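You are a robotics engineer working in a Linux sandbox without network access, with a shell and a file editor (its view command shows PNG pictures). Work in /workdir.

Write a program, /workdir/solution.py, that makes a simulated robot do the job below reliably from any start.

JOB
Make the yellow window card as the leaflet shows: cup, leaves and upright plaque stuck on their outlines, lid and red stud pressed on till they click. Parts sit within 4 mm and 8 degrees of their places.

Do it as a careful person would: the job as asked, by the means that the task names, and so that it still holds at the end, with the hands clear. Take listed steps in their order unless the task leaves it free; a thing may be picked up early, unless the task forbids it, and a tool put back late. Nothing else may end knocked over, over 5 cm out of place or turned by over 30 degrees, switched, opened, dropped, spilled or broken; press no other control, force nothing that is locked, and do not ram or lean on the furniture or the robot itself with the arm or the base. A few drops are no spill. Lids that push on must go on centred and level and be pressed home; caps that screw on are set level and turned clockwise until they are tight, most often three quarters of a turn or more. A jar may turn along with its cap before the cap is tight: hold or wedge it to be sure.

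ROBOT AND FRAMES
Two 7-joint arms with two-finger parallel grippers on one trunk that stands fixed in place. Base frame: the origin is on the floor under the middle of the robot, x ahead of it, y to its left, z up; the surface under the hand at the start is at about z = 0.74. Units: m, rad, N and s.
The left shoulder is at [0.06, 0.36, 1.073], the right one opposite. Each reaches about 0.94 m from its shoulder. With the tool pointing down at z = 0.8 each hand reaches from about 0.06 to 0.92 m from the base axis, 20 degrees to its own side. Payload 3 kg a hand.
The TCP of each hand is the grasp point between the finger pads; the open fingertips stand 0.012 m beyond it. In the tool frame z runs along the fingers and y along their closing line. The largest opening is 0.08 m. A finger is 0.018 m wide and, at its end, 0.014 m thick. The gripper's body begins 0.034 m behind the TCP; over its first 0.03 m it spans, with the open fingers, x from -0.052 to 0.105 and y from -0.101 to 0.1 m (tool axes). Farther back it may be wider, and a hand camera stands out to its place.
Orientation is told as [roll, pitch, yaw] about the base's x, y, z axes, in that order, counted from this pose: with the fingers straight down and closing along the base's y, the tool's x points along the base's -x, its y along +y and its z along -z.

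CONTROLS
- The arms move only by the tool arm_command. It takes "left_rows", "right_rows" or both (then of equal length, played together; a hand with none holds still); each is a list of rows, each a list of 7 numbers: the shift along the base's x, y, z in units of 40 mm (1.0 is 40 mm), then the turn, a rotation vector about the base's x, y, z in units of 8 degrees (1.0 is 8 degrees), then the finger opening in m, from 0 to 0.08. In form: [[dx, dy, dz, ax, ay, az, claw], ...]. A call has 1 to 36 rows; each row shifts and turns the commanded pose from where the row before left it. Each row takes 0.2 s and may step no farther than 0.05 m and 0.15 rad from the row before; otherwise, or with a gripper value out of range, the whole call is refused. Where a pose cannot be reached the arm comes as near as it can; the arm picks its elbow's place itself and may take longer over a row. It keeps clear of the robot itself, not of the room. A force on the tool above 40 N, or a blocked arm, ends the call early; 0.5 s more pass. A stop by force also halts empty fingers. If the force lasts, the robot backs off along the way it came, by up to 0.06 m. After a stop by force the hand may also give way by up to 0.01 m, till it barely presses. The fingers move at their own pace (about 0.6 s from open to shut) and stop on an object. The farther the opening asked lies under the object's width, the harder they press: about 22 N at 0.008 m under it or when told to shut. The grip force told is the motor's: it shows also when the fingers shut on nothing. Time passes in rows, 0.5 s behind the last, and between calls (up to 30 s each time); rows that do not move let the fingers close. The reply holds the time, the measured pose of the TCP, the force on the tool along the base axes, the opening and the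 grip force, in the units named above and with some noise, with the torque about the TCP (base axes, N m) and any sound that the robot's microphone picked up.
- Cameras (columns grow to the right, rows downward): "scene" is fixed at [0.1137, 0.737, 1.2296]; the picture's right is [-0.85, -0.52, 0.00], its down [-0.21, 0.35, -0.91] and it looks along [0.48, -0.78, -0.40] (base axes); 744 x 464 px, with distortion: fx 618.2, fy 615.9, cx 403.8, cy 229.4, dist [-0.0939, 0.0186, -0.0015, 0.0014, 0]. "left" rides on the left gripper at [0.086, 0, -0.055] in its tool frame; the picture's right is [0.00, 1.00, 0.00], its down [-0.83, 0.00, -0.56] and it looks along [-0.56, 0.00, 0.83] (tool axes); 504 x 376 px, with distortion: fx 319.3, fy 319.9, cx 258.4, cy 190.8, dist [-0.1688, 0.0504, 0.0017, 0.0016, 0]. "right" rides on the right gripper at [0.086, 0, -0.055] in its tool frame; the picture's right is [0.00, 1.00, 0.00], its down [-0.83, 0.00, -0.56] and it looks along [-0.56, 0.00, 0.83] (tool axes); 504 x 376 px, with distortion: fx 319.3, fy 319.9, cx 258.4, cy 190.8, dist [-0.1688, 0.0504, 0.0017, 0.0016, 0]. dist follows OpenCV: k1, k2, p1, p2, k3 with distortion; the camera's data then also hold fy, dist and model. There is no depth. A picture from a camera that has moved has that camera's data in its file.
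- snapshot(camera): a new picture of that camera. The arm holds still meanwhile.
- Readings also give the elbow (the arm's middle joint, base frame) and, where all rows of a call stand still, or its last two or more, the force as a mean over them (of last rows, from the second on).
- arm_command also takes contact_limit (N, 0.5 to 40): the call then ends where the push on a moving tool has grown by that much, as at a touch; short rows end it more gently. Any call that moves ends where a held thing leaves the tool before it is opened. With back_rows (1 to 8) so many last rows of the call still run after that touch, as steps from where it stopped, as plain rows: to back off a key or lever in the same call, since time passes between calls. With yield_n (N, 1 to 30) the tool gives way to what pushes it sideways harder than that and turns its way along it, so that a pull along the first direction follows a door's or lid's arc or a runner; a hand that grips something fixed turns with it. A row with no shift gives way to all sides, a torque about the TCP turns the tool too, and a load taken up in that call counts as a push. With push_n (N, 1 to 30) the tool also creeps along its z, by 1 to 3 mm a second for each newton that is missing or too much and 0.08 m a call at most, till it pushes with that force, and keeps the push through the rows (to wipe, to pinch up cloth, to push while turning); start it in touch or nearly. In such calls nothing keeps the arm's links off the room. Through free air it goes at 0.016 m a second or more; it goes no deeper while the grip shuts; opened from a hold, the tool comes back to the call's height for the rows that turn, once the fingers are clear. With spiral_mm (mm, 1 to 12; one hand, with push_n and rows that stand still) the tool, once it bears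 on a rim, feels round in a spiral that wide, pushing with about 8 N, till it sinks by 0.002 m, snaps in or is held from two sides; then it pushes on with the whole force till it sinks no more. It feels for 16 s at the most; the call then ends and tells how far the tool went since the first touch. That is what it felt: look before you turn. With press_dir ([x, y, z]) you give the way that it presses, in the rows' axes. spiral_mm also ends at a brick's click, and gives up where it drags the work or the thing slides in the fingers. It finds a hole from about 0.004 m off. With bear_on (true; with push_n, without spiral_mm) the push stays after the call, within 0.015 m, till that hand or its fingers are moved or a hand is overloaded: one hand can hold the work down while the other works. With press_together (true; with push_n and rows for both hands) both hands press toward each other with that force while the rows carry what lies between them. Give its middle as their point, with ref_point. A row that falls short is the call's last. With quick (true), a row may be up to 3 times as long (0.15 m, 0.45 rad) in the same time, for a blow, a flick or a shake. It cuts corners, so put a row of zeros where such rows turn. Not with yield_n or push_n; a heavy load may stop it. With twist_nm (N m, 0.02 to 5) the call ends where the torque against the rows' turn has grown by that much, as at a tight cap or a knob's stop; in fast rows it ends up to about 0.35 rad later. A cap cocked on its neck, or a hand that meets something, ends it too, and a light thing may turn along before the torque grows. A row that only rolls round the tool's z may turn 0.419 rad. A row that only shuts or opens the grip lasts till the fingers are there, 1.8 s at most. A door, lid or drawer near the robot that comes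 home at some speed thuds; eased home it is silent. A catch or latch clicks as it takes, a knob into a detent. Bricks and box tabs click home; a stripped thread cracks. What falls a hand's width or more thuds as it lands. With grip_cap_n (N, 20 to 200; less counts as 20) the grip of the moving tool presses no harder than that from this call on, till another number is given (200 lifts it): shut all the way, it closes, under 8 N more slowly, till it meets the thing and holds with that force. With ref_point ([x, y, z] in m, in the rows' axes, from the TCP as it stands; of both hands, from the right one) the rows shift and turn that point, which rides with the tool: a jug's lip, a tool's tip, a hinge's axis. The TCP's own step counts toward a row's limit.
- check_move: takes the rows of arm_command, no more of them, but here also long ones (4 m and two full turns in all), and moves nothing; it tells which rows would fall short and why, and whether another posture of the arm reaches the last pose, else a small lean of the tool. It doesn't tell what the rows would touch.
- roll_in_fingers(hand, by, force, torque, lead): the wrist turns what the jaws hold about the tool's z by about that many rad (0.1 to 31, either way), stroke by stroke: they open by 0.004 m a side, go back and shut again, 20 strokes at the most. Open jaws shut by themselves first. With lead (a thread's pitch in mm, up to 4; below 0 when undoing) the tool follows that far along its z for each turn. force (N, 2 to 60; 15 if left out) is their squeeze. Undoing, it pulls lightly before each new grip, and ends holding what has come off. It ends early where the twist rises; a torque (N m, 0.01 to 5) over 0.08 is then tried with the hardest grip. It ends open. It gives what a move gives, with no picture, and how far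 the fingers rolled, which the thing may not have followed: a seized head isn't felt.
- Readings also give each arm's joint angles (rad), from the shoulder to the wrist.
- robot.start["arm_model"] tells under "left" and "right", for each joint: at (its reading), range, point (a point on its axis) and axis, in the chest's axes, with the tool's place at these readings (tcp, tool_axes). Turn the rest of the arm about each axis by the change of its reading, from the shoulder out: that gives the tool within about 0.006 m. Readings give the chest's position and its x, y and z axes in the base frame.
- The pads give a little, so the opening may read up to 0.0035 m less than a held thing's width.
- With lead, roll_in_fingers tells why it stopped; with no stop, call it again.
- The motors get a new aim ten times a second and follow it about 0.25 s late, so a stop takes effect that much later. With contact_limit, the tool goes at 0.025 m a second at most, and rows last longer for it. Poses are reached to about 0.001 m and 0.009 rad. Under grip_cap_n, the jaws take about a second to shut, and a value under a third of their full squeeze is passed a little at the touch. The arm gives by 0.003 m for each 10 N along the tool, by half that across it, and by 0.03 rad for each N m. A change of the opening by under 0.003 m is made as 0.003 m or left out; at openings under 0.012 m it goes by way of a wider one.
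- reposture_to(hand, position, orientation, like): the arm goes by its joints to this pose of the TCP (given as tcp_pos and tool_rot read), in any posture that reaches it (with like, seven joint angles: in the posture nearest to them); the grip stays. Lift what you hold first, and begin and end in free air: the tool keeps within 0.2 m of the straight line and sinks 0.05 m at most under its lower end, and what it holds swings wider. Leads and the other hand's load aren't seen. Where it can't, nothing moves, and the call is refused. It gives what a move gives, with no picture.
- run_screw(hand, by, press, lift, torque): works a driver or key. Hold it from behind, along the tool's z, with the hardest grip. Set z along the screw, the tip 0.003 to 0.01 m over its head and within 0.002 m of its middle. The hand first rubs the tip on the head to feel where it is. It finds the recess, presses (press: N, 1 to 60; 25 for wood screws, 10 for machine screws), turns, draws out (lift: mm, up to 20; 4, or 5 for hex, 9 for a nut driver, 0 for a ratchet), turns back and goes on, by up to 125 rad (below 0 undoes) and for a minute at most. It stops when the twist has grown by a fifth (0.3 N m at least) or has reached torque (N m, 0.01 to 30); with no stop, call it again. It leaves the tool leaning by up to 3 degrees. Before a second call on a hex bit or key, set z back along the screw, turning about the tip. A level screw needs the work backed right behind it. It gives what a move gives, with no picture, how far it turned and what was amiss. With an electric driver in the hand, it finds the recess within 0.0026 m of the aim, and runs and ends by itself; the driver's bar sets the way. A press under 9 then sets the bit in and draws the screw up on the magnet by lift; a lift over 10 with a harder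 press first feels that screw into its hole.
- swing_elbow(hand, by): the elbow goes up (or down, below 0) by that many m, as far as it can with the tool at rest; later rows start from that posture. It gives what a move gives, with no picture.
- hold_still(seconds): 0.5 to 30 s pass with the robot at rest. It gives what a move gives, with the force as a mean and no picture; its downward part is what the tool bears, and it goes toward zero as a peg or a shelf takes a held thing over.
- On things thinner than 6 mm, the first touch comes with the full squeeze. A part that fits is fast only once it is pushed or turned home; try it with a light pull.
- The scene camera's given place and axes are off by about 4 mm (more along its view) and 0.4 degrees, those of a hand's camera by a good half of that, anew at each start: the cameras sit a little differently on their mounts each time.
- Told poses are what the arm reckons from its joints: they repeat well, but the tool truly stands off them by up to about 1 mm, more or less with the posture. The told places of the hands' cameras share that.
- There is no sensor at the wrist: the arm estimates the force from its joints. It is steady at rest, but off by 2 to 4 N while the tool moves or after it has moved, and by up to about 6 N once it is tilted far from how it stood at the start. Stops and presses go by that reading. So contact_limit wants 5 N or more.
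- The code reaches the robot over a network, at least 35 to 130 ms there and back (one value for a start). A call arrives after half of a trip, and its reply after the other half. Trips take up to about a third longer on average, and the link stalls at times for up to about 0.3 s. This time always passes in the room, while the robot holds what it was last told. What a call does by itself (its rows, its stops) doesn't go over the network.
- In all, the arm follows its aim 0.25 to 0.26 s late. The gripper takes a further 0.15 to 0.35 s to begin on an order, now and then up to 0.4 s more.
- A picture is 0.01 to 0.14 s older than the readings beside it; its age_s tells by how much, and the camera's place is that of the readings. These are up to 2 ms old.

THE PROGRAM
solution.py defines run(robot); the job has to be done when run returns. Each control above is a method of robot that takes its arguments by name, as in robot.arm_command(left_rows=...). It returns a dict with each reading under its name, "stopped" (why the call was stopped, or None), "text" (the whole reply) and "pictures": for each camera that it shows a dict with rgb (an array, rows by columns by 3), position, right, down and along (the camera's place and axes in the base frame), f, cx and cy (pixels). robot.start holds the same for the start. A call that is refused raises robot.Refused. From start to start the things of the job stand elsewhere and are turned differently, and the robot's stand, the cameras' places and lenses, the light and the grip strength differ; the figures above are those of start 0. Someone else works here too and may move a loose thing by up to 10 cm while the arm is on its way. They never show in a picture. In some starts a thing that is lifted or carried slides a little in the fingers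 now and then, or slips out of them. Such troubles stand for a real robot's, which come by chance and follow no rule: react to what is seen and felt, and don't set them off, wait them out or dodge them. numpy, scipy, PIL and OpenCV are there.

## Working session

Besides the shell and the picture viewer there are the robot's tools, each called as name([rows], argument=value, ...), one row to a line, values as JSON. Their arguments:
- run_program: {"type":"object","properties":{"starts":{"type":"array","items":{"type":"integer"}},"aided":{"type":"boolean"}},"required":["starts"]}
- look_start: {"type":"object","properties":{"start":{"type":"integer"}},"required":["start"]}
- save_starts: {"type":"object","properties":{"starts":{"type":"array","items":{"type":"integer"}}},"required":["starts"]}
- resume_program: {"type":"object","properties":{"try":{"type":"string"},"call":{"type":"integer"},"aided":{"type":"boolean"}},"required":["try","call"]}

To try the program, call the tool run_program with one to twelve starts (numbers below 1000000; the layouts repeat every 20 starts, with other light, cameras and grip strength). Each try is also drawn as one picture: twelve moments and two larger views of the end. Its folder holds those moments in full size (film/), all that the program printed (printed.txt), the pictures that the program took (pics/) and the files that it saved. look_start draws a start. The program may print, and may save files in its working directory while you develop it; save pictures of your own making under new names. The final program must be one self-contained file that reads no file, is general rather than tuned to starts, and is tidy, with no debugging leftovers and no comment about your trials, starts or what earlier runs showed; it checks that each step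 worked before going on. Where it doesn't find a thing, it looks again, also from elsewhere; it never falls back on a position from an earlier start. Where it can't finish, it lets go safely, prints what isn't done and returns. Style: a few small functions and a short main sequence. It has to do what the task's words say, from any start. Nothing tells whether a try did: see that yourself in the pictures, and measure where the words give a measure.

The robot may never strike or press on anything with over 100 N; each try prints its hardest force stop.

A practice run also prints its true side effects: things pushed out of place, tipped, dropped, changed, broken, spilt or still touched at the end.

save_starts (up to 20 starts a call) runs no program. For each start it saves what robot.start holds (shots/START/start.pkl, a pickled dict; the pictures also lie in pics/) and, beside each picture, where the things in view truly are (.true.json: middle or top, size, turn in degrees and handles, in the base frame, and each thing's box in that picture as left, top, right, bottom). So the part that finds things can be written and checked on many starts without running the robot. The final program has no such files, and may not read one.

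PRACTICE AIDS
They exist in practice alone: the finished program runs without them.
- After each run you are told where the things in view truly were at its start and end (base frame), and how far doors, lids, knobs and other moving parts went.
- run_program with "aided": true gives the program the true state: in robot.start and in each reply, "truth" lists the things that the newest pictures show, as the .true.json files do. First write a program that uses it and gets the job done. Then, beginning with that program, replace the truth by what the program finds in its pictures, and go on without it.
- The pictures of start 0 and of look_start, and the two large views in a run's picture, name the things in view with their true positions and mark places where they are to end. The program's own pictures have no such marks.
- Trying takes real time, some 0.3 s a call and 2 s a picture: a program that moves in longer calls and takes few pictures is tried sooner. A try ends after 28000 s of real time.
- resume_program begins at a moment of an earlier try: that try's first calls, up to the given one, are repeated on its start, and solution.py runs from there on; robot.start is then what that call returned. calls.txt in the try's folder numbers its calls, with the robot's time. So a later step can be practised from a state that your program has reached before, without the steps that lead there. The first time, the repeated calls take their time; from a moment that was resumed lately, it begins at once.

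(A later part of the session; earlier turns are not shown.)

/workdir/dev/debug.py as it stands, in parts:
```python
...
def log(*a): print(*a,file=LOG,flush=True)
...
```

```bash
cd /workdir; for s in 301 303 305 313; do echo; python - <<EOF
import re
for l in open('runs/051_start$s/log.txt'):
    if 'DROP' in l: print(l.split()[0],'DROP',l[l.rindex('(['):].strip())
    elif 'level_beads' in l: print(l.split()[0],'wiped',[(int(x[0][2]*1000),x[2]) for x in eval(l[l.index('[('):])])
    elif l.startswith('END'): print('END',[(int(x[1][2]*1000),x[3]) for x in eval(l[4:]) if x[0]=='bead'])
EOF
done
```

```text
51 DROP ([0.579, 0.007, 0.759], -154.0, 'tilt', 180)
61 wiped [(759, 180), (754, 0), (754, 0)]
80 DROP ([0.579, 0.006, 0.759], -154.0, 'tilt', 180)
100 DROP ([0.558, -0.014, 0.772], -69.0, 'tilt', 0)
110 wiped [(759, 180), (754, 0), (760, 90)]
END [(759, 180), (759, 0), (760, 90)]

51 DROP ([0.584, 0.094, 0.759], -73.0, 'tilt', 0)
61 wiped [(754, 0), (759, 0), (744, 0)]
76 DROP ([0.597, 0.101, 0.759], 140.0, 'tilt', 0)
86 wiped [(759, 0), (759, 0), (744, 0)]
101 DROP ([0.595, 0.084, 0.759], -122.0, 'tilt', 0)
111 wiped [(759, 0), (759, 0), (759, 0)]
END [(759, 0), (759, 0), (759, 0)]

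51 DROP ([0.748, 0.055, 0.759], -39.0, 'tilt', 0)
61 wiped [(754, 0), (759, 0), (754, 0)]
80 DROP ([0.733, 0.066, 0.759], 32.0, 'tilt', 0)
90 wiped [(754, 0), (759, 0), (759, 0)]
105 DROP ([0.732, 0.064, 0.759], 31.0, 'tilt', 0)
115 wiped [(759, 0), (759, 0), (759, 0)]
END [(759, 0), (759, 0), (759, 0)]

51 DROP ([0.644, 0.096, 0.759], -85.0, 'tilt', 0)
61 wiped [(754, 0), (759, 0), (754, 0)]
76 DROP ([0.629, 0.104, 0.759], 4.0, 'tilt', 0)
86 wiped [(754, 0), (759, 0), (759, 0)]
101 DROP ([0.618, 0.098, 0.772], -14.0, 'tilt', 0)
END [(772, 0), (759, 0), (759, 0)]
```

```bash
cd /workdir && ls && ls dev && wc -l dev/p1.py dev/p2.py dev/p3.py dev/debug.py && cat dev/mk.sh
```

```text
dev
pics
runs
shots
solution.py
start0
base.py
collect.py
colours.py
core0.py
data.py
debug.py
e1.py
e10.py
e11.py
e12.py
e13.py
e14.py
e15.py
e16.py
e17.py
e2.py
e3.py
e4.py
e5.py
e6.py
e7.py
e8.py
e9.py
ed.py
end.py
fake.py
layouts.py
lg.sh
mk.sh
models0.py
mont.py
ms.py
ok035.py
p1.py
p2.py
p3.py
reg.py
see0.py
shots.py
vis.py
  364 dev/p1.py
  511 dev/p2.py
  244 dev/p3.py
  120 dev/debug.py
 1239 total
#!/bin/bash
# mk.sh          -> final;  mk.sh dev [STOP step] [DROP dict] -> with logging
cd /workdir; cat dev/p1.py dev/p2.py dev/p3.py > solution.py
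if [ "$1" = dev ]; then cat dev/debug.py >> solution.py; echo "STOP='$2'; DROP=dict($3)" >> solution.py; fi
python -c "import ast;ast.parse(open('solution.py').read())" && wc -l solution.py
```

```bash
cd /workdir && cat dev/p1.py
```

```text
"""Makes the yellow window card: cup, beads, lid, fold, stud, leaves and plaque.

Poses are 4 x 4 matrices in metres. A thing's origin is the middle of its foot and it is
gripped along its y. A hand's origin is its TCP, with x away from its camera and z up the
fingers. The card's origin lies under the middle of its back panel, with x away from the
hinge and y toward the window.
"""
from collections import namedtuple
from contextlib import suppress
from functools import partial
from itertools import chain, product

import cv2
import numpy as np
from scipy.spatial.transform import Rotation

TABLE, BOARD = 0.740, 0.750
HOVER, CARRY, CLOSE = 0.075, 0.04, 0.03
TRIES = 6


class Unfinished(Exception):
    """A step cannot be done."""


# ---------------------------------------------------------------- poses

def pose(x=0.0, y=0.0, z=0.0, yaw=0.0, lean=0.0, roll=0.0):
    """Angles in degrees; a positive lean points the fingers away from the camera."""
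    out = np.eye(4)
    out[:3, :3] = Rotation.from_euler('xyz', [roll, -lean, yaw], degrees=True).as_matrix()
    out[:3, 3] = x, y, z
    return out


def angles(of):
    roll, pitch, yaw = Rotation.from_matrix(of[:3, :3]).as_euler('xyz', degrees=True)
    return np.array([yaw, -pitch, roll])


def wrap(angle, middle=0.0, period=360.0):
    return (angle - middle + period / 2) % period - period / 2 + middle


def carry(by, points):
    return points @ by[:3, :3].T + by[:3, 3]


def within(frame, thing):
    return np.linalg.inv(frame) @ thing


def raised(thing, height):
    return pose(z=height) @ thing


def gap(a, b):
    return np.linalg.norm(a[:2, 3] - b[:2, 3])


def nearest(things, to, limit=np.inf):
    return min((t for t in things if gap(t, to) < limit), key=lambda t: gap(t, to), default=None)


# ---------------------------------------------------------------- what the parts look like

def edges(corners, wall=0.0, step=3.0):
    """Short edges along (x, y, z) corners in mm, the inside to their left, over a wall."""
    corners = np.array(corners, float)
    points = [np.linspace(a, b, int(np.linalg.norm(b - a) / step) + 1, endpoint=False)
              for a, b in zip(corners, corners[1:])]
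    points = np.vstack(points + [corners[-1]])
    points = np.c_[points, np.full(len(points), wall)] / 1000
    return np.stack([points[:-1], points[1:]], 1)


def circle(radius, z, wall=0.0, count=40):
    turn = np.linspace(0, 2 * np.pi, count + 1)
    return edges(np.c_[radius * np.cos(turn), radius * np.sin(turn), z + 0 * turn], wall, np.inf)


def oblong(x, y, z, wall=0.0):
    return edges([(x, y, z), (-x, y, z), (-x, -y, z), (x, -y, z), (x, y, z)], wall)


def leaf_outline():
    side = [(13.7 * t, 6.5 * (1 - t * t), 5.4) for t in np.linspace(1, -1, 17)]
    return edges(side + [(-x, -y, z) for x, y, z in side[1:]])


def open_card_outline():
    back = edges([(-50, -75, 1.3), (50, -75, 1.3), (50, 75, 1.3), (-50, 75, 1.3)], 1.3, 4)
    cover = np.vstack([edges([(0, 75, 0), (-100, 75, 0), (-100, -75, 0), (0, -75, 0)], 1.3, 12),
                       circle(33, 0, count=24)[:, ::-1] + [-0.05, 0.03, 0, 0]])
    cover[..., :3] = carry(pose(-0.05, 0, 0.0013, lean=-12), cover[..., :3])
    return np.vstack([back, cover])


def pads_outline():
    pad = edges([(9, 40.2, -0.3), (9, 40.3, 6.2), (9, 48.5, 6.4), (-9, 48.2, 6.8),
                 (-9, 49.5, 6.6), (-9, 49.3, -8.6), (-9, 38.5, -8.4)], step=2)
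    return np.vstack([pad, pad[:, ::-1] * [1, -1, 1, 1]])


# Hue, its spread, and the least and most saturation.
COLOURS = {'pink': (-30, 22, 0.25, 1), 'gold': (37, 13, 0.42, 1), 'red': (-3, 13, 0.42, 1),
           'green': (135, 45, 0.15, 1), 'yellow': (66, 20, 0.25, 0.75), 'wood': (35, 14, 0.21, 0.45),
           'white': (0, 180, 0, 0.22), 'any': (0, 180, 0, 1)}

# Across the outline the tone falls by the contrast at least; period is the turn that looks alike.
Look = namedtuple('Look', 'outline colour tone contrast share radius height period')
LOOKS = {
    'card': Look(open_card_outline(), 'yellow', 'yellow', 0.06, 0.4, 0.09, 0.008, 360),
    'shut card': Look(np.vstack([oblong(50, 75, 2.6, 2.6), circle(33, 2.6)[:, ::-1] + [0, 0.03, 0, 0]]),
                      'yellow', 'yellow', 0.06, 0.4, 0.09, 0.003, 360),
    'cup': Look(np.vstack([circle(23.7, 16.5, 16.5), circle(20.9, 16.5)[:, ::-1]]),
                'white', 'white', 0.025, 0.6, 0.024, 0.016, 0),
    'lid': Look(circle(25, 9.8), 'pink', 'green', 0.025, 0.65, 0.028, 0.010, 0),
    'bead': Look(circle(7.75, 8.2, 6.2), 'gold', 'warm', 0.05, 0.35, 0.008, 0.008, 0),
    'stud': Look(circle(8.1, 8.3, 7.8), 'red', 'warm', 0.05, 0.35, 0.009, 0.008, 0),
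    'leaf': Look(leaf_outline(), 'green', 'green', 0.07, 0.5, 0.014, 0.013, 180),
    'plaque': Look(oblong(8, 27.9, 5), 'white', 'white', 0.03, 0.6, 0.029, 0.013, 180),
}
PADS = Look(pads_outline(), 'any', 'dark', 0.06, 0.5, 0, 0, 0)


# ---------------------------------------------------------------- seeing

class View:
    """A hand camera's picture, its place corrected by the camera's mounting error."""

    def __init__(self, picture, mount=np.eye(4)):
        told = pose(*picture['position'])
        told[:3, :3] = np.array([picture['right'], picture['down'], picture['along']]).T
        self.picture, self.pose = picture, told @ mount
        self.eye = self.pose[:3, 3]
        rgb = cv2.GaussianBlur(picture['rgb'].astype(np.float32), (0, 0), 0.6) + 2
        r, g, b = cv2.split(rgb / cv2.GaussianBlur(rgb.sum(2), (0, 0), 12)[..., None])
        self.tone = {'warm': r - b, 'green': g - r, 'yellow': 2 * g - r - b, 'wood': np.minimum(r - g, g - b),
                     'white': np.minimum(np.minimum(r, g), b), 'dark': -rgb.max(2) / 255}
        hue, sat, _ = cv2.split(cv2.cvtColor(rgb / 255, cv2.COLOR_RGB2HSV))
        self.colour = {name: np.float32((abs(wrap(hue - mid)) <= spread) & (low <= sat) & (sat <= high))
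                       for name, (mid, spread, low, high) in COLOURS.items()}
        rows, columns = np.indices(hue.shape)
        self.colour['white'][(rows > 0.72 * len(hue)) & (abs(columns - picture['cx']) > 0.33 * picture['f'])] = 0

    def pixels(self, points):
        lens = self.picture
        seen = (points - self.eye) @ self.pose[:3, :3]
        x, y = np.moveaxis(np.clip(seen[..., :2] / np.maximum(seen[..., 2:], 1e-3), -2, 2), -1, 0)
        k1, k2, p1, p2, k3 = lens['dist']
        rr = x * x + y * y
        gain = 1 + rr * (k1 + rr * (k2 + rr * k3))
        x, y = x * gain + 2 * p1 * x * y + p2 * (rr + 2 * x * x), y * gain + 2 * p2 * x * y + p1 * (rr + 2 * y * y)
        return np.stack([lens['cx'] + lens['f'] * x, lens['cy'] + lens['fy'] * y], -1)

    def shows(self, thing):
        """Whether the thing's place lies well inside the picture, clear of the fingers."""
        column, row = self.pixels(thing[:3, 3]) / self.picture['rgb'].shape[1::-1]
        return 0.1 < column < 0.9 and 0.12 < row < 0.64


def sample(image, pixels):
    return cv2.remap(image, np.float32(pixels), None, cv2.INTER_LINEAR, borderValue=np.nan)


def plane(x, y, z, cell):
    """A level grid of points over the ranges x and y."""
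    xs, ys = np.mgrid[x[0]:x[1]:cell, y[0]:y[1]:cell]
    return np.dstack([xs, ys, z + 0 * xs])


def edges_near(view, look, thing, reach):
    """The outline's points, the picture's edges within reach (pixels) of them and their normals."""
    ends, wall = look.outline[..., :3].copy(), look.outline[:, 0, 3]
    eye = within(thing, view.pose)[:3, 3]
    ends[..., 2] -= (wall * (np.cross(eye - ends[:, 0], ends[:, 1] - ends[:, 0])[:, 2] > 0))[:, None]
    drawn = view.pixels(carry(thing, ends))
    normal = (drawn[:, 1] - drawn[:, 0])[:, ::-1] * [-1, 1]
    normal /= np.linalg.norm(normal, axis=1, keepdims=True) + 1e-9
    steps = np.arange(-reach, reach + 0.01, 0.125)
    across = drawn.mean(1)[:, None] + steps[:, None] * normal[:, None]
    side = 1.25 * normal[:, None]
    tone = view.tone[look.tone]
    fall = np.nan_to_num(sample(tone, across - side) - sample(tone, across + side)) / look.contrast
    fall *= sample(cv2.dilate(view.colour[look.colour], np.ones((7, 7))), across) > 0.5
    best = (np.minimum(fall, 3) + 0.1 * fall - 0.5 * abs(steps) / reach).argmax(1)
    fall *= abs(steps - steps[best, None]) < 2
    peak = np.maximum(fall - 0.8 * fall.max(1, keepdims=True), 0) + 1e-9
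    found = drawn.mean(1) + (peak @ steps / peak.sum(1))[:, None] * normal
    return ends.mean(1), found, normal, fall.max(1) > 1


def fit(views, look, guess, spread, reach=0.005):
    """Lays the outline on the pictures' edges. Gives the pose and the least share of edges that agree.

    spread is how far the guess may be off: mm along its x, y, z, then yaw, lean, roll in degrees.
    """
    def moved(by):
        return guess @ pose(*by[:3] / 1000, *by[3:])

    def miss(by):
        drawn = [view.pixels(carry(moved(by), part)) for view, part in zip(views, points)]
        return ((drawn - found) * normal).sum(2).ravel()

    change, prior = np.zeros(6), np.array(spread, float) ** -2
    reach *= views[-1].picture['f'] / np.linalg.norm(guess[:3, 3] - views[-1].eye)
    for span in np.maximum([reach, reach * 0.7, reach * 0.4, reach * 0.2, 0], 3):
        points, found, normal, strong = map(np.array, zip(*(edges_near(v, look, moved(change), span) for v in views)))
        slope = np.array([miss(change + small) - miss(change) for small in 0.01 * np.eye(6)]) * 100
        for slack in span / np.array([1, 2, 3, 5]):
            error = miss(change)
            weighted = slope * strong.ravel() / (1 + (error / slack) ** 2) ** 2 / (2 * slack) ** 2
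            change -= np.linalg.solve(weighted @ slope.T + np.diag(prior), weighted @ error + prior * change)
    return moved(change), (strong & (abs(miss(change)) < 1.3).reshape(strong.shape)).mean(1).min()


def guesses(view, look, board):
    """Rough poses, on or beside the board, where the picture falls off in tone along the outline."""
    cell = 0.007 if look.period == 360 else 0.002
    grid = plane(board[0] + [-0.1, 0.1], board[1] + [-0.12, 0.12], BOARD + look.height, cell)
    pixels = view.pixels(grid)
    tone = sample(view.tone[look.tone], pixels)
    own, pink, wood = (np.nan_to_num(sample(view.colour[c], pixels)) for c in (look.colour, 'pink', 'wood'))
    ground = cv2.GaussianBlur(pink + wood, (0, 0), (0.007 + look.radius) / cell) > 0.55
    ground |= over(board, grid, 0.01)
    core = 2 * round(0.35 * look.radius / cell) + 1
    cells = np.flatnonzero(ground & ((cv2.blur(own, (core, core)) > 0.45) | (look.colour == 'pink')))
    ends = look.outline[..., :3]
    outward = np.cross(ends[:, 1] - ends[:, 0], [0, 0, 1])
    outward *= cell / np.linalg.norm(outward, axis=1, keepdims=True)
    yaws = np.arange(0, max(look.period, 1), 5 if look.period == 360 else 10)
    scores = np.zeros((len(yaws), len(cells)))
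    for score, yaw in zip(scores, yaws):
        inner, outer = (np.rint(carry(pose(yaw=yaw), ends.mean(1) + way * outward) / cell).astype(int)
                        @ [grid.shape[1], 1, 0] for way in (-1, 1))
        fall = tone.take(cells[:, None] + inner, mode='clip') - tone.take(cells[:, None] + outer, mode='clip')
        score += np.fmin(np.fmax(fall / look.contrast / 1.5, 0), 1).mean(1)
    places, best = grid.reshape(-1, 3)[cells, :2], scores.max(0, initial=0)
    for _ in range(6):
        if best.max(initial=0) < 0.45:
            break
        at = best.argmax()
        yield pose(*places[at], BOARD + 0.008 * (look.period == 180), yaws[scores[:, at].argmax()])
        best[np.linalg.norm(places - places[at], axis=1) < 1.4 * look.radius] = 0


def at_level(view, thing, level):
    """The pose slid along the line of sight to a height."""
    ray = thing[:3, 3] - view.eye
    return pose(*ray * (level - thing[2, 3]) / ray[2]) @ thing


def settle(view, kind, thing, level):
    """The thing measured anew, knowing the level at which it rests, and how well it is seen."""
    look = LOOKS[kind]
    return fit([view], look, at_level(view, thing, level), (5, 5, 0.5, 10 if look.period else 0.1, 0.5, 0.5))


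def pinpoint(views, kind, thing):
    """The thing's pose, height and tilt included, if pictures from two heights agree on it."""
    look, tilt = LOOKS[kind], 0.1 if kind in ('bead', 'stud') else 6
    fits = [fit(views, look, at_level(views[0], thing, thing[2, 3] + rise), (5, 5, 8, look.period / 18 + 0.1, tilt, tilt))
            for rise in (0, -0.01, 0.01)]
    return next(iter(distinct(fits, look)), None)


def over(board, points, margin=0.0):
    return (abs(points[..., :2] - board.mean(1)) < np.ptp(board, axis=1) / 2 + margin).all(-1)


def measure(view, kind, guess, board):
    """The pose of a resting thing near the guess, and how well it is seen."""
    look = LOOKS[kind]
    if look.period == 360:
        return fit([view], look, guess, (10, 10, 1, 5, 0.5, 0.5), 0.012)
    if kind in ('cup', 'lid'):
        tilts = [pose(), pose(lean=15), pose(lean=-15), pose(roll=15), pose(roll=-15)]
        fits = [fit([view], look, guess @ tilt, (8, 8, 6, 0.1, 8, 8)) for tilt in tilts]
        return max(fits, key=lambda f: f[1] + 3 * f[0][2, 2])
    thing, share = fit([view], look, guess, (8, 8, 6, 10 if look.period else 0.1, 0.1, 0.1))
    if kind == 'plaque':
        thing = max(thing, thing @ pose(yaw=180), key=lambda t: lettering(view, t))
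        share *= lettering(view, thing) > 0.4
    if look.period:
        return thing, share
    on_board, on_table = (settle(view, kind, thing, level) for level in (BOARD, TABLE))
    likely = 0.15 * over(board, on_board[0][:3, 3]) - 0.15 * (not over(board, on_table[0][:3, 3], 0.004))
    return on_board if on_board[1] + likely >= on_table[1] else on_table


def distinct(fits, look):
    """The well seen things among the fits, each one once, the best seen first."""
    things = []
    for thing, share in sorted(fits, key=lambda f: -f[1]):
        resting = TABLE - 0.01 < thing[2, 3] < BOARD + 0.025
        if share > look.share and resting and nearest(things, thing, max(look.radius, 0.012)) is None:
            things.append(thing)
    return things


def find(views, kind, board, known=()):
    """The things of this kind that the pictures show, at known places or others."""
    return distinct([measure(view, kind, guess, board) for view in views
                     for guess in (*guesses(view, LOOKS[kind], board), *filter(view.shows, known))], LOOKS[kind])


def beads_on(view, floor):
    """Where gold discs show in the cup, in the frame of its floor."""
    grid = plane((-0.024, 0.0241), (-0.024, 0.0241), 0.006, 0.001)
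    gold = np.float32(sample(view.tone['warm'], view.pixels(carry(floor, grid))) > 0.08)
    gold *= np.linalg.norm(grid[..., :2], axis=2) < 0.023
    disc, beads = np.float32(cv2.getStructuringElement(cv2.MORPH_ELLIPSE, (17, 17))), []
    while (cover := cv2.filter2D(gold, -1, disc / disc.sum(), borderType=cv2.BORDER_CONSTANT)).max() > 0.5:
        middle = grid.reshape(-1, 3)[cover.argmax()]
        beads.append(pose(*middle[:2]))
        gold *= np.linalg.norm(grid - middle, axis=2) > 0.009
    return beads


def bare_wood(view, length, board, cup):
    """Poses (y along them) and widths of the wooden shapes of that length; red blurs into yellow alike."""
    grid = plane(*board + [0.003, -0.003], BOARD + 0.007, 0.001)
    pixels = view.pixels(grid)
    pink, red, yellow = (cv2.dilate(sample(view.colour[c], pixels), np.ones((7, 7))) > 0.5
                         for c in ('pink', 'red', 'yellow'))
    wood = (sample(view.tone['wood'], pixels) > 0.025) & ~((pink | red) & yellow)
    wood &= np.linalg.norm(grid[..., :2] - cup[:2, 3], axis=2) > 0.036
    count, labels = cv2.connectedComponents(cv2.morphologyEx(np.uint8(wood), cv2.MORPH_OPEN, np.ones((3, 3))))
    for points in (grid[labels == label] for label in range(1, count)):
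        x, y, _ = np.linalg.eigh(np.cov(points.T))[1][:, 1]
        turn = pose(yaw=np.degrees(np.arctan2(y, x)))
        width, long, _ = np.ptp(carry(turn.T, points), axis=0)
        if abs(long - length + 0.002) < 0.007 and width < 0.025 and len(points) > 2500 * length:
            yield pose(*points.mean(0)[:2], BOARD) @ turn, width


def find_board(views):
    """The x and y ranges of the pink board."""
    grid = plane((0.25, 1.05), (-0.65, 0.65), BOARD, 0.002)
    pink = np.any([sample(view.colour['pink'], view.pixels(grid)) > 0.5 for view in views], 0)
    pink = cv2.morphologyEx(np.uint8(pink), cv2.MORPH_OPEN, np.ones((15, 15)))
    if pink.sum() < 10000:
        raise Unfinished('the board is not in sight')
    return np.percentile(grid[pink > 0, :2], [0.3, 99.7], axis=0).T


def lettering(view, plaque):
    """How well the plaque reads FOR YOU with the top of the letters toward its x."""
    letters = cv2.putText(np.zeros((60, 300), np.uint8), 'FOR YOU', (5, 50), cv2.FONT_HERSHEY_SIMPLEX, 1.8, 255, 7)
    x, y, width, height = cv2.boundingRect(letters)
    letters = np.pad(cv2.resize(np.float32(letters[y:y + height, x:x + width]), (170, 26)), 8)
    grid = plane((-0.0051, 0.0053), (-0.0231, 0.0233), 0.005, 0.00025)[::-1, ::-1]
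    ink = -np.nan_to_num(sample(view.tone['white'], view.pixels(carry(plaque, grid))))
    return cv2.matchTemplate(ink, cv2.GaussianBlur(letters, (0, 0), 2), cv2.TM_CCOEFF_NORMED).max()


def mounting_error(picture, hand):
    """The camera's true pose in its told one, from where the open hand's pads show."""
    view = View(picture)
    fits = [fit([view], PADS, hand @ pose(*shift), (3, 3, 3, 0.25, 0.25, 0.25))
            for shift in product((0, -0.005, 0.005), repeat=3)]
    pads, share = max(fits, key=lambda f: f[1])
    return within(view.pose, hand @ within(pads, view.pose)) if share > PADS.share else np.eye(4)
```

```bash
cd /workdir && cat dev/p2.py
```

```text
# ---------------------------------------------------------------- one hand

class Hand:
    """An arm with its gripper and camera, and the thing that it holds."""

    def __init__(self, robot, side):
        self.robot, self.side = robot, side
        self.sign = 1 if side == 'left' else -1
        self.shoulder = np.array([0.06, 0.36 * self.sign, 1.073])
        self.home = pose(0.38, 0.35 * self.sign, 1.0)
        self.opening, self.bumps = 0.08, []
        self.kind = self.grip = self.held = None
        self.busy = self.clicked = False
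        self.read(robot.start)
        self.mount = mounting_error(robot.start['pictures'][side], self.pose)

    def read(self, reply):
        roll, pitch, yaw = np.degrees(reply[self.side + '_tool_rot'])
        self.pose = pose(*reply[self.side + '_tcp_pos'], yaw, -pitch, roll)
        self.width, self.stopped = reply[self.side + '_width'], bool(reply.get('stopped'))
        self.clicked |= 'snap' in str(reply.get('heard'))

    def look(self):
        return View(self.robot.snapshot(camera=self.side)['pictures'][self.side], self.mount)

    def attitude(self, of):
        """Yaw, lean and roll, with the yaw counted within the wrist's range."""
        yaw, lean, roll = angles(of)
        return np.array([wrap(yaw, -65 * self.sign), lean, roll])

    def strain(self, goal):
        """How far the pose lies beyond comfortable reach or on the other hand's side, in mm and degrees."""
        arm = goal[:3, 3] + 0.207 * goal[:3, 2] - self.shoulder
        wrist = 1000 * np.hypot(arm @ goal[:3, 2], np.linalg.norm(arm @ goal[:3, :2]) - 0.088)
        twist = self.attitude(goal)[0] - np.degrees(np.arctan2(arm[1], arm[0])) + 45 * self.sign
        across = -1000 * self.sign * goal[1, 3]
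        return np.maximum([wrist - 708, (wrist - 690) / 10, abs(twist) - 150, across - 170, across / 200], 0).sum()

    def send(self, rows, **options):
        """Plays the rows; tells whether they were stopped."""
        for first in range(0, len(rows), 36):
            part = [[*map(float, row), self.opening] for row in rows[first:first + 36]]
            self.read(self.robot.arm_command(**{self.side + '_rows': part}, **options))
            if self.stopped:
                return True
        return False

    def move(self, *path, step=0.035, **options):
        """Goes through the poses, step metres a row; tells whether it was stopped."""
        rows, start = [], self.pose
        for goal in path:
            shift, a, b = goal[:3, 3] - start[:3, 3], self.attitude(start), self.attitude(goal)
            count = int(max(np.linalg.norm(shift) / step, np.linalg.norm(b - a) / 7.5)) + 1
            turns = [pose(0, 0, 0, *between)[:3, :3] for between in np.linspace(a, b, count + 1)]
            rows += [[*shift / count / 0.04, *Rotation.from_matrix(new @ old.T).as_rotvec(degrees=True) / 8]
                     for old, new in zip(turns, turns[1:])]
            start = goal
        return self.send(rows + [np.zeros(6)], **options)

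    def raise_elbow(self):
        self.read(self.robot.swing_elbow(hand=self.side, by=0.3))

    def touch(self, goal, force=6):
        """Eases toward the pose till it meets something; tells whether it did."""
        return self.move(goal, step=0.0025, contact_limit=force)

    def press(self, force, **options):
        self.send(np.zeros((8, 6)), push_n=force, press_dir=[0, 0, -1], **options)

    def set_fingers(self, opening):
        self.opening = opening
        self.send(np.zeros((2, 6)), grip_cap_n=20 if self.kind == 'cup' else 200)

    def close_on(self, kind, grip):
        self.kind, self.grip, self.held = kind, grip, np.linalg.inv(grip.pose)
        self.set_fingers(0)

    def holds(self):
        if self.kind and abs(self.width - self.grip.width) > 0.004:
            self.kind = None
        return self.kind is not None

    def lift(self, height):
        self.move(raised(self.pose, height), step=0.015)

    def take(self, kind, thing, grip, peel=False):
        """Comes down on the thing, grips, peels it off if glued and lifts; tells whether it holds it."""
        goal = thing @ grip.pose
        self.move(raised(goal, 0.02), step=0.01)
        if self.move(goal, step=0.005, contact_limit=8):
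            if self.pose[2, 3] > goal[2, 3] + 0.0035:
                self.bumps += list(carry(goal, fingertips(grip)))
                self.lift(0.03)
                return False
            self.lift(0.001)
        self.close_on(kind, grip)
        if self.holds():
            tilted = [raised(self.pose, 0.008) @ pose(roll=12)] if peel else []
            self.move(*tilted, raised(self.pose, 0.035), step=0.015)
        if not self.holds():
            self.release()
        return self.holds()

    def set_down(self, goal):
        """Comes down on the pose till the held thing or the fingers touch; tells whether they did."""
        self.move(raised(goal, 0.009), step=0.005)
        return self.touch(raised(goal, -0.009))

    def release(self):
        """Takes the load off and opens by stages, so that the pads do not drag the thing."""
        self.lift(0.001)
        self.kind = None
        for opening in np.minimum(self.width + np.array([0.0035, 0.012]), 0.08):
            self.set_fingers(float(opening))
        self.lift(0.04)


# ---------------------------------------------------------------- where things go and how they are gripped

RING, POST = pose(0, 0.030, 0.0013), pose(0.038, -0.020, 0.003)
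LEAVES = pose(-0.016, -0.027, 0.0026, yaw=-35), pose(0.013, -0.032, 0.0026, yaw=35)
PLAQUE = pose(0, -0.060, 0.0026, yaw=90)
CUP_FLOOR, LID_SEAT = 0.003, 0.009
LID = raised(RING, LID_SEAT)
TOPS = {'cup': 0.0165, 'lid': 0.010, 'leaf': 0.005, 'plaque': 0.005}

# The width between the pads, the opening on the way down, the fingertips' height over the foot,
# and the hand's pose in the frame of the thing.
Grip = namedtuple('Grip', 'width opening tips pose spare', defaults=(pose(), False))
GRIPS = {'cup': Grip(0.0475, 0.066, 0.003), 'lid': Grip(0.0545, 0.072, 0.002),
         'bead': Grip(0.015, 0.032, 0.004), 'stud': Grip(0.016, 0.032, 0.002),
         'leaf': Grip(0.012, 0.028, 0.0), 'plaque': Grip(0.055, 0.07, 0.0005)}
# A spare grip serves only to move a thing that is hemmed in to a free spot.
SPARE = {'leaf': [Grip(0.012, 0.02, 0.0, pose(x), True) for x in (0, -0.007, 0.007)]
         + [Grip(0.025, 0.036, 0.0, pose(0, y, yaw=90), True) for y in (0, -0.005, 0.005)],
         'plaque': [Grip(0.015, 0.026, 0.0005, pose(0, y, yaw=90), True) for y in (0, -0.02, 0.02)]}
# A leaf or plaque that is not face up has its y along it; one hand takes its ends, the other its sides.
BY_ENDS = {'leaf': Grip(0.025, 0.04, 0.001, spare=True), 'plaque': Grip(0.055, 0.07, 0.001, spare=True)}
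BY_SIDES = Grip(0.0135, 0.028, 0.001, pose(yaw=90))
AROUND = tuple(range(-180, 180, 10))
LEANS = 0, 8, 15, 24, -8, -15, -22, -30
# The underside of the gripper's body: the bar along the fingers' way and the one that bears the camera.
BODY = (oblong(20, 100, 34)[:, 0, :3],
        edges([(52, 18, 36), (-101, 12, 43), (-101, -12, 43), (52, -18, 36), (52, 18, 36)])[:, 0, :3])


def gripping(grip, yaw, lean):
    """The grip turned and leaned so that the thing lies near the fingertips' low corner."""
    back = np.clip(0.00025 * lean, -0.005, 0.005)
    rise = (0.009 - abs(back)) * abs(np.sin(np.radians(lean)))
    return grip._replace(pose=grip.pose @ pose(0, 0, grip.tips + rise, yaw, lean) @ pose(back, 0, 0.012))


def alike(kind):
    """The turns that leave a thing as it is."""
    return {'leaf': (0, 180), 'plaque': (0,)}.get(kind, AROUND)


def fingertips(grip):
    return np.array([(0, side * (grip.opening / 2 + 0.007), -0.012) for side in (-1, 1)])


def hand_points(grip):
    """The outermost points of the open hand."""
    tips = [(x, y, -0.012) for x in (-0.009, 0, 0.009)
            for y in np.linspace(grip.width / 2 + 0.003, grip.opening / 2 + 0.014, 6)]
    finger = np.array(tips + [(0, grip.opening / 2 + 0.03, 0.015)])
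    return np.vstack([finger, finger * [1, -1, 1], *BODY])


# ---------------------------------------------------------------- the bench

class Bench:
    """Both hands and what they have seen."""

    def __init__(self, robot):
        self.left, self.right = self.hands = Hand(robot, 'left'), Hand(robot, 'right')
        self.things = {kind: [] for kind in GRIPS}
        self.board = self.card = self.rails = None
        self.card_kind, self.cup = 'card', RING

    # -- knowing where things are

    def survey(self, round_=0):
        """Pictures the whole board with the free hands, from other places in each round."""
        views = []
        for hand in (hand for hand in self.hands if not hand.busy):
            side = (0.21, 0.12, 0.3)[round_] * hand.sign
            hand.opening = hand.opening if hand.kind else 0.08
            for x, lean in ((0.70, -10), (0.55, -28)):
                self.travel(hand, pose(x + 0.03 * round_, side, 1.04 - 0.03 * round_, lean=lean))
                views.append(hand.look())
        if self.board is None:
            self.board = find_board(views)
        self.note(views, GRIPS)
        self.card = next(iter(find(views, self.card_kind, self.board)), self.card)
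        if self.rails is None:
            self.rails = [(kind, raised(t, -TOPS[kind])) for kind in SPARE for t in self.things[kind]
                          if t[2, 3] > BOARD + 0.004]
        return views

    def note(self, views, kinds):
        """Replaces what was known of these kinds by what the pictures show."""
        for kind in kinds:
            seen = find(views, kind, self.board, self.things[kind])
            unseen = [t for t in self.things[kind]
                      if nearest(seen, t, 0.015) is None and not any(view.shows(t) for view in views)]
            self.things[kind] = seen + unseen

    def forget(self, place, kinds):
        for kind in kinds:
            self.things[kind] = [t for t in self.things[kind] if gap(t, place) > 0.005]

    def loose(self, kind, place):
        """The things of this kind that are not in the cup or on another outline than the place."""
        taken, reach = ([RING], 0.028) if kind == 'bead' else ([p for p in LEAVES if p is not place], 0.007)
        return [thing for thing in self.things[kind]
                if kind not in ('bead', 'leaf') or nearest(taken, within(self.card, thing), reach) is None]

    def locate(self, kind, place=None):
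        """A loose thing of this kind; looks for it and for the card where they are not known."""
        for round_ in range(TRIES + 1):
            if self.card is not None and self.loose(kind, place):
                return self.loose(kind, place)[0]
            if round_ < TRIES:
                views = self.survey(round_ % 3)
                if kind in BY_ENDS:
                    self.turn_up(kind, views)
        raise Unfinished(f'no {kind} is in sight' if self.card is not None else 'the card is not in sight')

    def track_card(self, view):
        """Brings the card's pose up to date; tells whether it lies about where it did."""
        card, share = measure(view, self.card_kind, self.card, self.board)
        if share > 0.15 and gap(card, self.card) < 0.01:
            self.card = card
            return True
        return False

    def find_card(self, hand):
        """Finds the card from above its last place, or else anywhere on the board."""
        for round_ in range(4):
            x, y = self.card[:2, 3]
            self.travel(hand, pose(min(x, 0.72), y, BOARD + 0.2, lean=-8))
            for card in find([hand.look()], self.card_kind, self.board)[:1]:
                self.card = card
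                return
            if round_ < 3:
                self.survey(round_)
        raise Unfinished('the card is not in sight')

    # -- keeping clear

    def standing(self):
        """Kinds and poses of all that stands on the board; a rail counts as what first lay on it."""
        return self.rails + [(kind, thing) for kind, things in self.things.items() for thing in things]

    def free_spot(self, near, beside=(-0.12, 0.12)):
        """The bare spot of the board that is closest to a place, within a range of y from it."""
        ys = np.arange(*np.clip(near[1, 3] + beside, -0.3, 0.3), 0.02)
        others = [thing for _, thing in self.standing()]
        others += [self.card @ pose(u, v) for u in np.arange(-0.15, 0.06, 0.05) for v in (-0.075, 0, 0.075)
                   if u > -0.06 or self.card_kind == 'card']
        spots = [pose(x, y, BOARD) for x in np.arange(self.board[0, 0] + 0.03, 0.72, 0.02) for y in ys]
        return min(spots, key=lambda spot: gap(spot, near) + 5 * max(0.07 - gap(spot, nearest(others, spot)), 0))

    def relief(self, but):
        """A function that gives the height of what stands under points, leaving out one place."""
        grid = plane((0.2, 1.1), (-0.7, 0.7), 0, 0.002)
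        x, far = grid[..., 0], self.board[0, 1]
        height = np.where(over(self.board, grid), BOARD, TABLE)
        u, v, _ = np.moveaxis(carry(np.linalg.inv(self.card), grid), -1, 0)
        if self.card_kind == 'card':
            height = np.where((abs(u + 0.1) < 0.05) & (abs(v) < 0.075), BOARD - 0.22 * (u + 0.05), height)
        height = np.float32(np.maximum(height, TABLE + 1.7 * (x - max(far + 0.015, but[0, 3] + 0.02))))
        shapes = [carry(thing, LOOKS[kind].outline[:, 0, :3]) for kind, thing in self.standing()
                  if gap(thing, but) > 0.007]
        shapes += [carry(raised(hand.pose, 0.2), bar) for hand in self.hands if hand.busy for bar in BODY]
        for shape in sorted(shapes, key=lambda shape: shape[0, 2]):
            cells = np.rint((shape - grid[0, 0])[:, 1::-1] / 0.002).astype(np.int32)
            cv2.fillConvexPoly(height, cv2.convexHull(cells), shape[0, 2])
        layers = np.dstack([cv2.dilate(height, cv2.getStructuringElement(cv2.MORPH_ELLIPSE, (n, n))) for n in (3, 5, 9)])
        return lambda points: layers[tuple(np.clip(np.rint((points[:, :2] - grid[0, 0, :2]) / 0.002).astype(int),
                                                   0, np.array(height.shape) - 1).T)]

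    def cost(self, hand, grip, goal, relief):
        """How awkward a hand pose is: out of reach, in the way of things, blocked before, or turned far."""
        points = carry(goal, hand_points(grip))
        crowding = np.maximum(relief(points) - points[:, 2:], 0).max(0) @ [4000, 1500, 500]
        for bump in hand.bumps:
            crowding += 3000 * max(0.015 - np.linalg.norm(carry(goal, fingertips(grip)) - bump, axis=1).min(), 0)
        yaw, lean, roll = hand.attitude(goal)
        return 5 * hand.strain(goal) + crowding + 0.02 * abs(yaw) + 0.25 * (abs(lean) + abs(roll)) + 25 * grip.spare

    def plan_grasp(self, hand, kind, thing, place, leans, rigid=False):
        """The cost of the grip that serves best both at the thing and at its place, and that grip."""
        here, there = self.relief(thing), self.relief(place)
        options = []
        for way, lean in product([GRIPS[kind], *SPARE.get(kind, ())], leans):
            grips = [gripping(way, yaw, lean) for yaw in ((0, 180) if kind in SPARE else AROUND)]
            taking = np.array([self.cost(hand, way, thing @ grip.pose, here) for grip in grips])
            if not way.spare:
                placing = np.array([self.cost(hand, way, place @ grip.pose, there) for grip in grips])
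            turning = [0.01 * np.abs(hand.attitude(thing @ g.pose) - hand.attitude(hand.pose)).sum() for g in grips]
            free = len(alike(kind)) > 1 and not rigid
            options += zip(taking + turning + (placing.min() if free else placing), grips)
        return min(options, key=lambda option: option[0])

    def handiest(self, thing, grips):
        """The hand and the grip that are least awkward at the thing."""
        relief = self.relief(thing)
        return min(product(self.hands, grips), key=lambda way: self.cost(*way, thing @ way[1].pose, relief))

    def other(self, hand):
        return self.right if hand is self.left else self.left

    def travel(self, hand, goal):
        """Moves high over the board; turns well clear of the leaflet and a busy hand. A free one makes way."""
        other = self.other(hand)
        if gap(other.pose, other.home) > 0.01 and goal is not hand.home and not other.busy:
            self.travel(other, other.home)
        path = [raised(p, max(BOARD + CARRY + 0.015 - p[2, 3], 0)) for p in (hand.pose, goal)]
        if np.abs(hand.attitude(goal) - hand.attitude(hand.pose)).max() > 20:
            limits = (min(self.board[0, 1] - 0.07, 0.75) if self.board is not None else 0.75,
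                      other.pose[1, 3] - 0.17 if other.busy else np.inf)
            path[1:1] = [pose(*np.minimum(limits - p[:2, 3], 0)) @ p for p in path]
        for _ in range(3):
            if not hand.move(*path, goal) and np.linalg.norm((hand.pose - goal)[:3, 3]) < 0.004:
                return
            if hand.stopped:
                hand.lift(0.02)
            path = []
        raise Unfinished(f'the {hand.side} hand cannot get where it has to go')

    # -- taking and setting down

    def pick(self, kind, place, leans=LEANS):
        """Takes up a loose thing of this kind, for a place on the card; gives the hand that holds it."""
        for _ in range(2 * TRIES):
            thing = self.locate(kind, place)
            goal = self.card @ place
            plans = {h: self.plan_grasp(h, kind, thing, goal, leans) for h in self.hands if not h.busy}
            hand = min(plans, key=lambda h: plans[h][0])
            if plans[hand][0] > 1000:
                break
            hand.opening = plans[hand][1].opening
            self.travel(hand, raised(thing @ plans[hand][1].pose, HOVER))
            view = hand.look()
            self.note([view], GRIPS)
            thing = nearest(self.loose(kind, place), thing, 0.02)
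            if thing is None:
                continue
            if self.grasp(hand, kind, thing, self.plan_grasp(hand, kind, thing, goal, leans)[1], view):
                self.left.bumps, self.right.bumps = [], []
                if not hand.grip.spare:
                    return hand
                self.set_aside(hand, self.free_spot(thing))
        raise Unfinished(f'the {kind} cannot be picked up')

    def grasp(self, hand, kind, thing, grip, high_view):
        """Takes a last look from close by, grips and lifts; tells whether the hand holds the thing."""
        hand.opening = grip.opening
        self.travel(hand, raised(thing @ grip.pose, CLOSE))
        view = hand.look()
        self.note([view], [kind])
        close = nearest(self.things[kind], thing, 0.006)
        if close is None or close is thing:
            self.forget(thing, [kind])
            close = pinpoint([high_view, view], kind, thing)
        if close is None:
            return False
        if kind == 'leaf':
            close = max(close, close @ pose(yaw=180), key=lambda t: t[:3, 0] @ thing[:3, 0])
        glued = kind in TOPS and (abs(within(self.card, close)[:2, 3]) < (0.05, 0.075)).all()
        if not hand.take(kind, close, grip, peel=glued):
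            return False
        if glued and not self.track_card(hand.look()):
            hand.set_down(close @ grip.pose)
            hand.release()
            self.find_card(hand)
            return False
        if not LOOKS[kind].period:
            hand.held = hand.held @ pose(yaw=angles(grip.pose)[0])
        self.forget(close, GRIPS)
        return True

    def set_aside(self, hand, spot):
        kind, goal = hand.kind, spot @ self.plan_placing(hand, spot, AROUND) @ np.linalg.inv(hand.held)
        self.travel(hand, raised(goal, CLOSE))
        hand.set_down(goal)
        hand.release()
        hand.lift(0.035)
        self.note([hand.look()], [kind])

    def turn_up(self, kind, views):
        """Finds a leaf or plaque that shows its bare wood, makes sure from right above and turns it."""
        seen = partial(bare_wood, length=BY_ENDS[kind].width + 0.002, board=self.board, cup=self.card @ RING)
        above = [Grip(0, 0.08, 0, pose(yaw=yaw) @ pose(0.05, 0, 0.07, lean=-25)) for yaw in AROUND]
        for rough, _ in chain(*map(seen, views)):
            hand, grip = self.handiest(rough, above)
            hand.opening = grip.opening
            self.travel(hand, rough @ grip.pose)
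            for thing, width in seen(hand.look()):
                if gap(thing, rough) < 0.03:
                    return self.turn(kind, thing, on_edge=width < 0.009)

    def turn(self, kind, thing, on_edge):
        """Lays a thing down that stands on its edge; else turns it over from hand to hand."""
        ways = [way._replace(pose=way.pose @ pose(x)) for way in (BY_ENDS[kind], BY_SIDES)[:2 - on_edge]
                for x in (0, -0.004, 0.004) if way.spare or not x]
        hand, grip = self.handiest(thing, [gripping(*way) for way in product(ways, (0, 180), (0, -15))])
        hand.opening = grip.opening
        self.travel(hand, raised(thing @ grip.pose, CLOSE))
        if not hand.take(kind, thing, grip):
            return
        if on_edge:
            hand.held = pose(0, 0, -0.018, lean=40)
        else:
            hand = self.hand_over(hand, BY_SIDES if grip.spare else BY_ENDS[kind])
            thing = pose(0.55, 0.03 * hand.sign)
        if hand.holds():
            self.set_aside(hand, self.free_spot(thing))

    def hand_over(self, giver, way):
        """The hands meet tip to tip, level and crosswise; gives the one that has the thing then."""
        taker, meeting = self.other(giver), pose(max(self.board[0, 0] + 0.1, 0.58), 0.13, 0.92)
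        apart = {hand: meeting @ pose(y=0.15 * hand.sign) for hand in self.hands}
        self.travel(giver, raised(apart[giver], -0.1))
        giver.move(apart[giver], meeting @ pose(lean=45 * giver.sign, roll=-90 * giver.sign))
        if giver.holds():
            thing = giver.pose @ giver.held @ pose(z=TOPS[giver.kind], roll=180)
            grip = min((gripping(way, yaw, 0) for yaw in (0, 180)), key=lambda g: abs(angles(thing @ g.pose)[0]))
            taker.opening = grip.opening
            taker.move(apart[taker], thing @ grip.pose @ pose(z=0.05))
            taker.move(thing @ grip.pose, step=0.005, contact_limit=10)
            taker.close_on(giver.kind, grip)
        empty, keeper = (giver, taker) if taker.holds() else (taker, giver)
        empty.kind = None
        empty.set_fingers(0.08)
        for hand in empty, keeper:
            hand.move(hand.pose @ pose(z=0.05), apart[hand])
            hand.raise_elbow()
        return keeper

    def check_hold(self, hand, view):
        """Measures how the thing sits in the fingers; tells whether it is still there."""
        if not hand.holds():
            return False
        look, held = LOOKS[hand.kind], hand.pose @ hand.held
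        spread = (2, 1, 1.5, 4 if look.period else 0.1, 4, 1)
        fits = [fit([view], look, raised(held, -slid), spread, 0.004) for slid in (0, 0.003, 0.006)]
        thing, share = max(fits, key=lambda f: f[1] + 0.25 * (f is fits[0]))
        if share > 0.3:
            hand.held = within(hand.pose, thing)
        return True

    def plan_placing(self, hand, place, turns=None):
        """The turn of the place that is handiest for the held thing."""
        relief, grip = self.relief(place), np.linalg.inv(hand.held)
        return min((pose(yaw=yaw) for yaw in turns or alike(hand.kind)),
                   key=lambda turn: self.cost(hand, hand.grip, place @ turn @ grip, relief))

    def bring(self, hand, place, turns=None, aim=None):
        """Lines the held thing up over a place on the card; gives the hand's pose for setting it there.

        aim, given the picture from high above, may shift the place. Gives None if the thing is lost.
        """
        for _ in range(TRIES):
            turn = self.plan_placing(hand, self.card @ place, turns)
            for height in (HOVER if aim else CARRY, 0.015):
                self.travel(hand, raised(self.card @ place @ turn @ np.linalg.inv(hand.held), height))
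                view = hand.look()
                if not self.check_hold(hand, view):
                    return None
                if not self.track_card(view):
                    self.find_card(hand)
                    break
                if aim and height == HOVER:
                    place = aim(view)
            else:
                return self.card @ place @ turn @ np.linalg.inv(hand.held)
        raise Unfinished('the card cannot be made out from close by')

    def inspect(self, hand, kind, place):
        """Looks down on the card from over the hand; gives the things near the place, in its frame."""
        hand.lift(BOARD + 0.1 - hand.pose[2, 3])
        view = hand.look()
        if not self.track_card(view):
            self.find_card(hand)
            view = hand.look()
        self.note([view], [kind])
        place = self.card @ place
        if kind == 'bead':
            return beads_on(view, place)
        near = [thing for thing in self.things[kind] if gap(thing, place) < 0.02] or [place]
        fits = [settle(view, kind, thing, place[2, 3]) for thing in near]
        return [within(place, thing) for thing in distinct(fits, LOOKS[kind])]

    def press_on(self, hand, kind, place, force=10):
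        """Presses on a thing's top with the fingertips: shut, or as wide as the cup's rim."""
        yaw, lean, roll = angles(hand.pose)
        top = raised(self.card @ place, TOPS[kind])
        top = pose(*top[:3, 3], yaw, lean, roll) @ pose(np.clip(0.001 * lean, -0.009, 0.009), 0, 0.012)
        hand.opening = 0.036 if kind == 'cup' else 0.0
        self.travel(hand, raised(top, 0.015))
        felt = hand.set_down(top)
        if felt:
            hand.press(force)
        hand.lift(0.04)
        return felt
```

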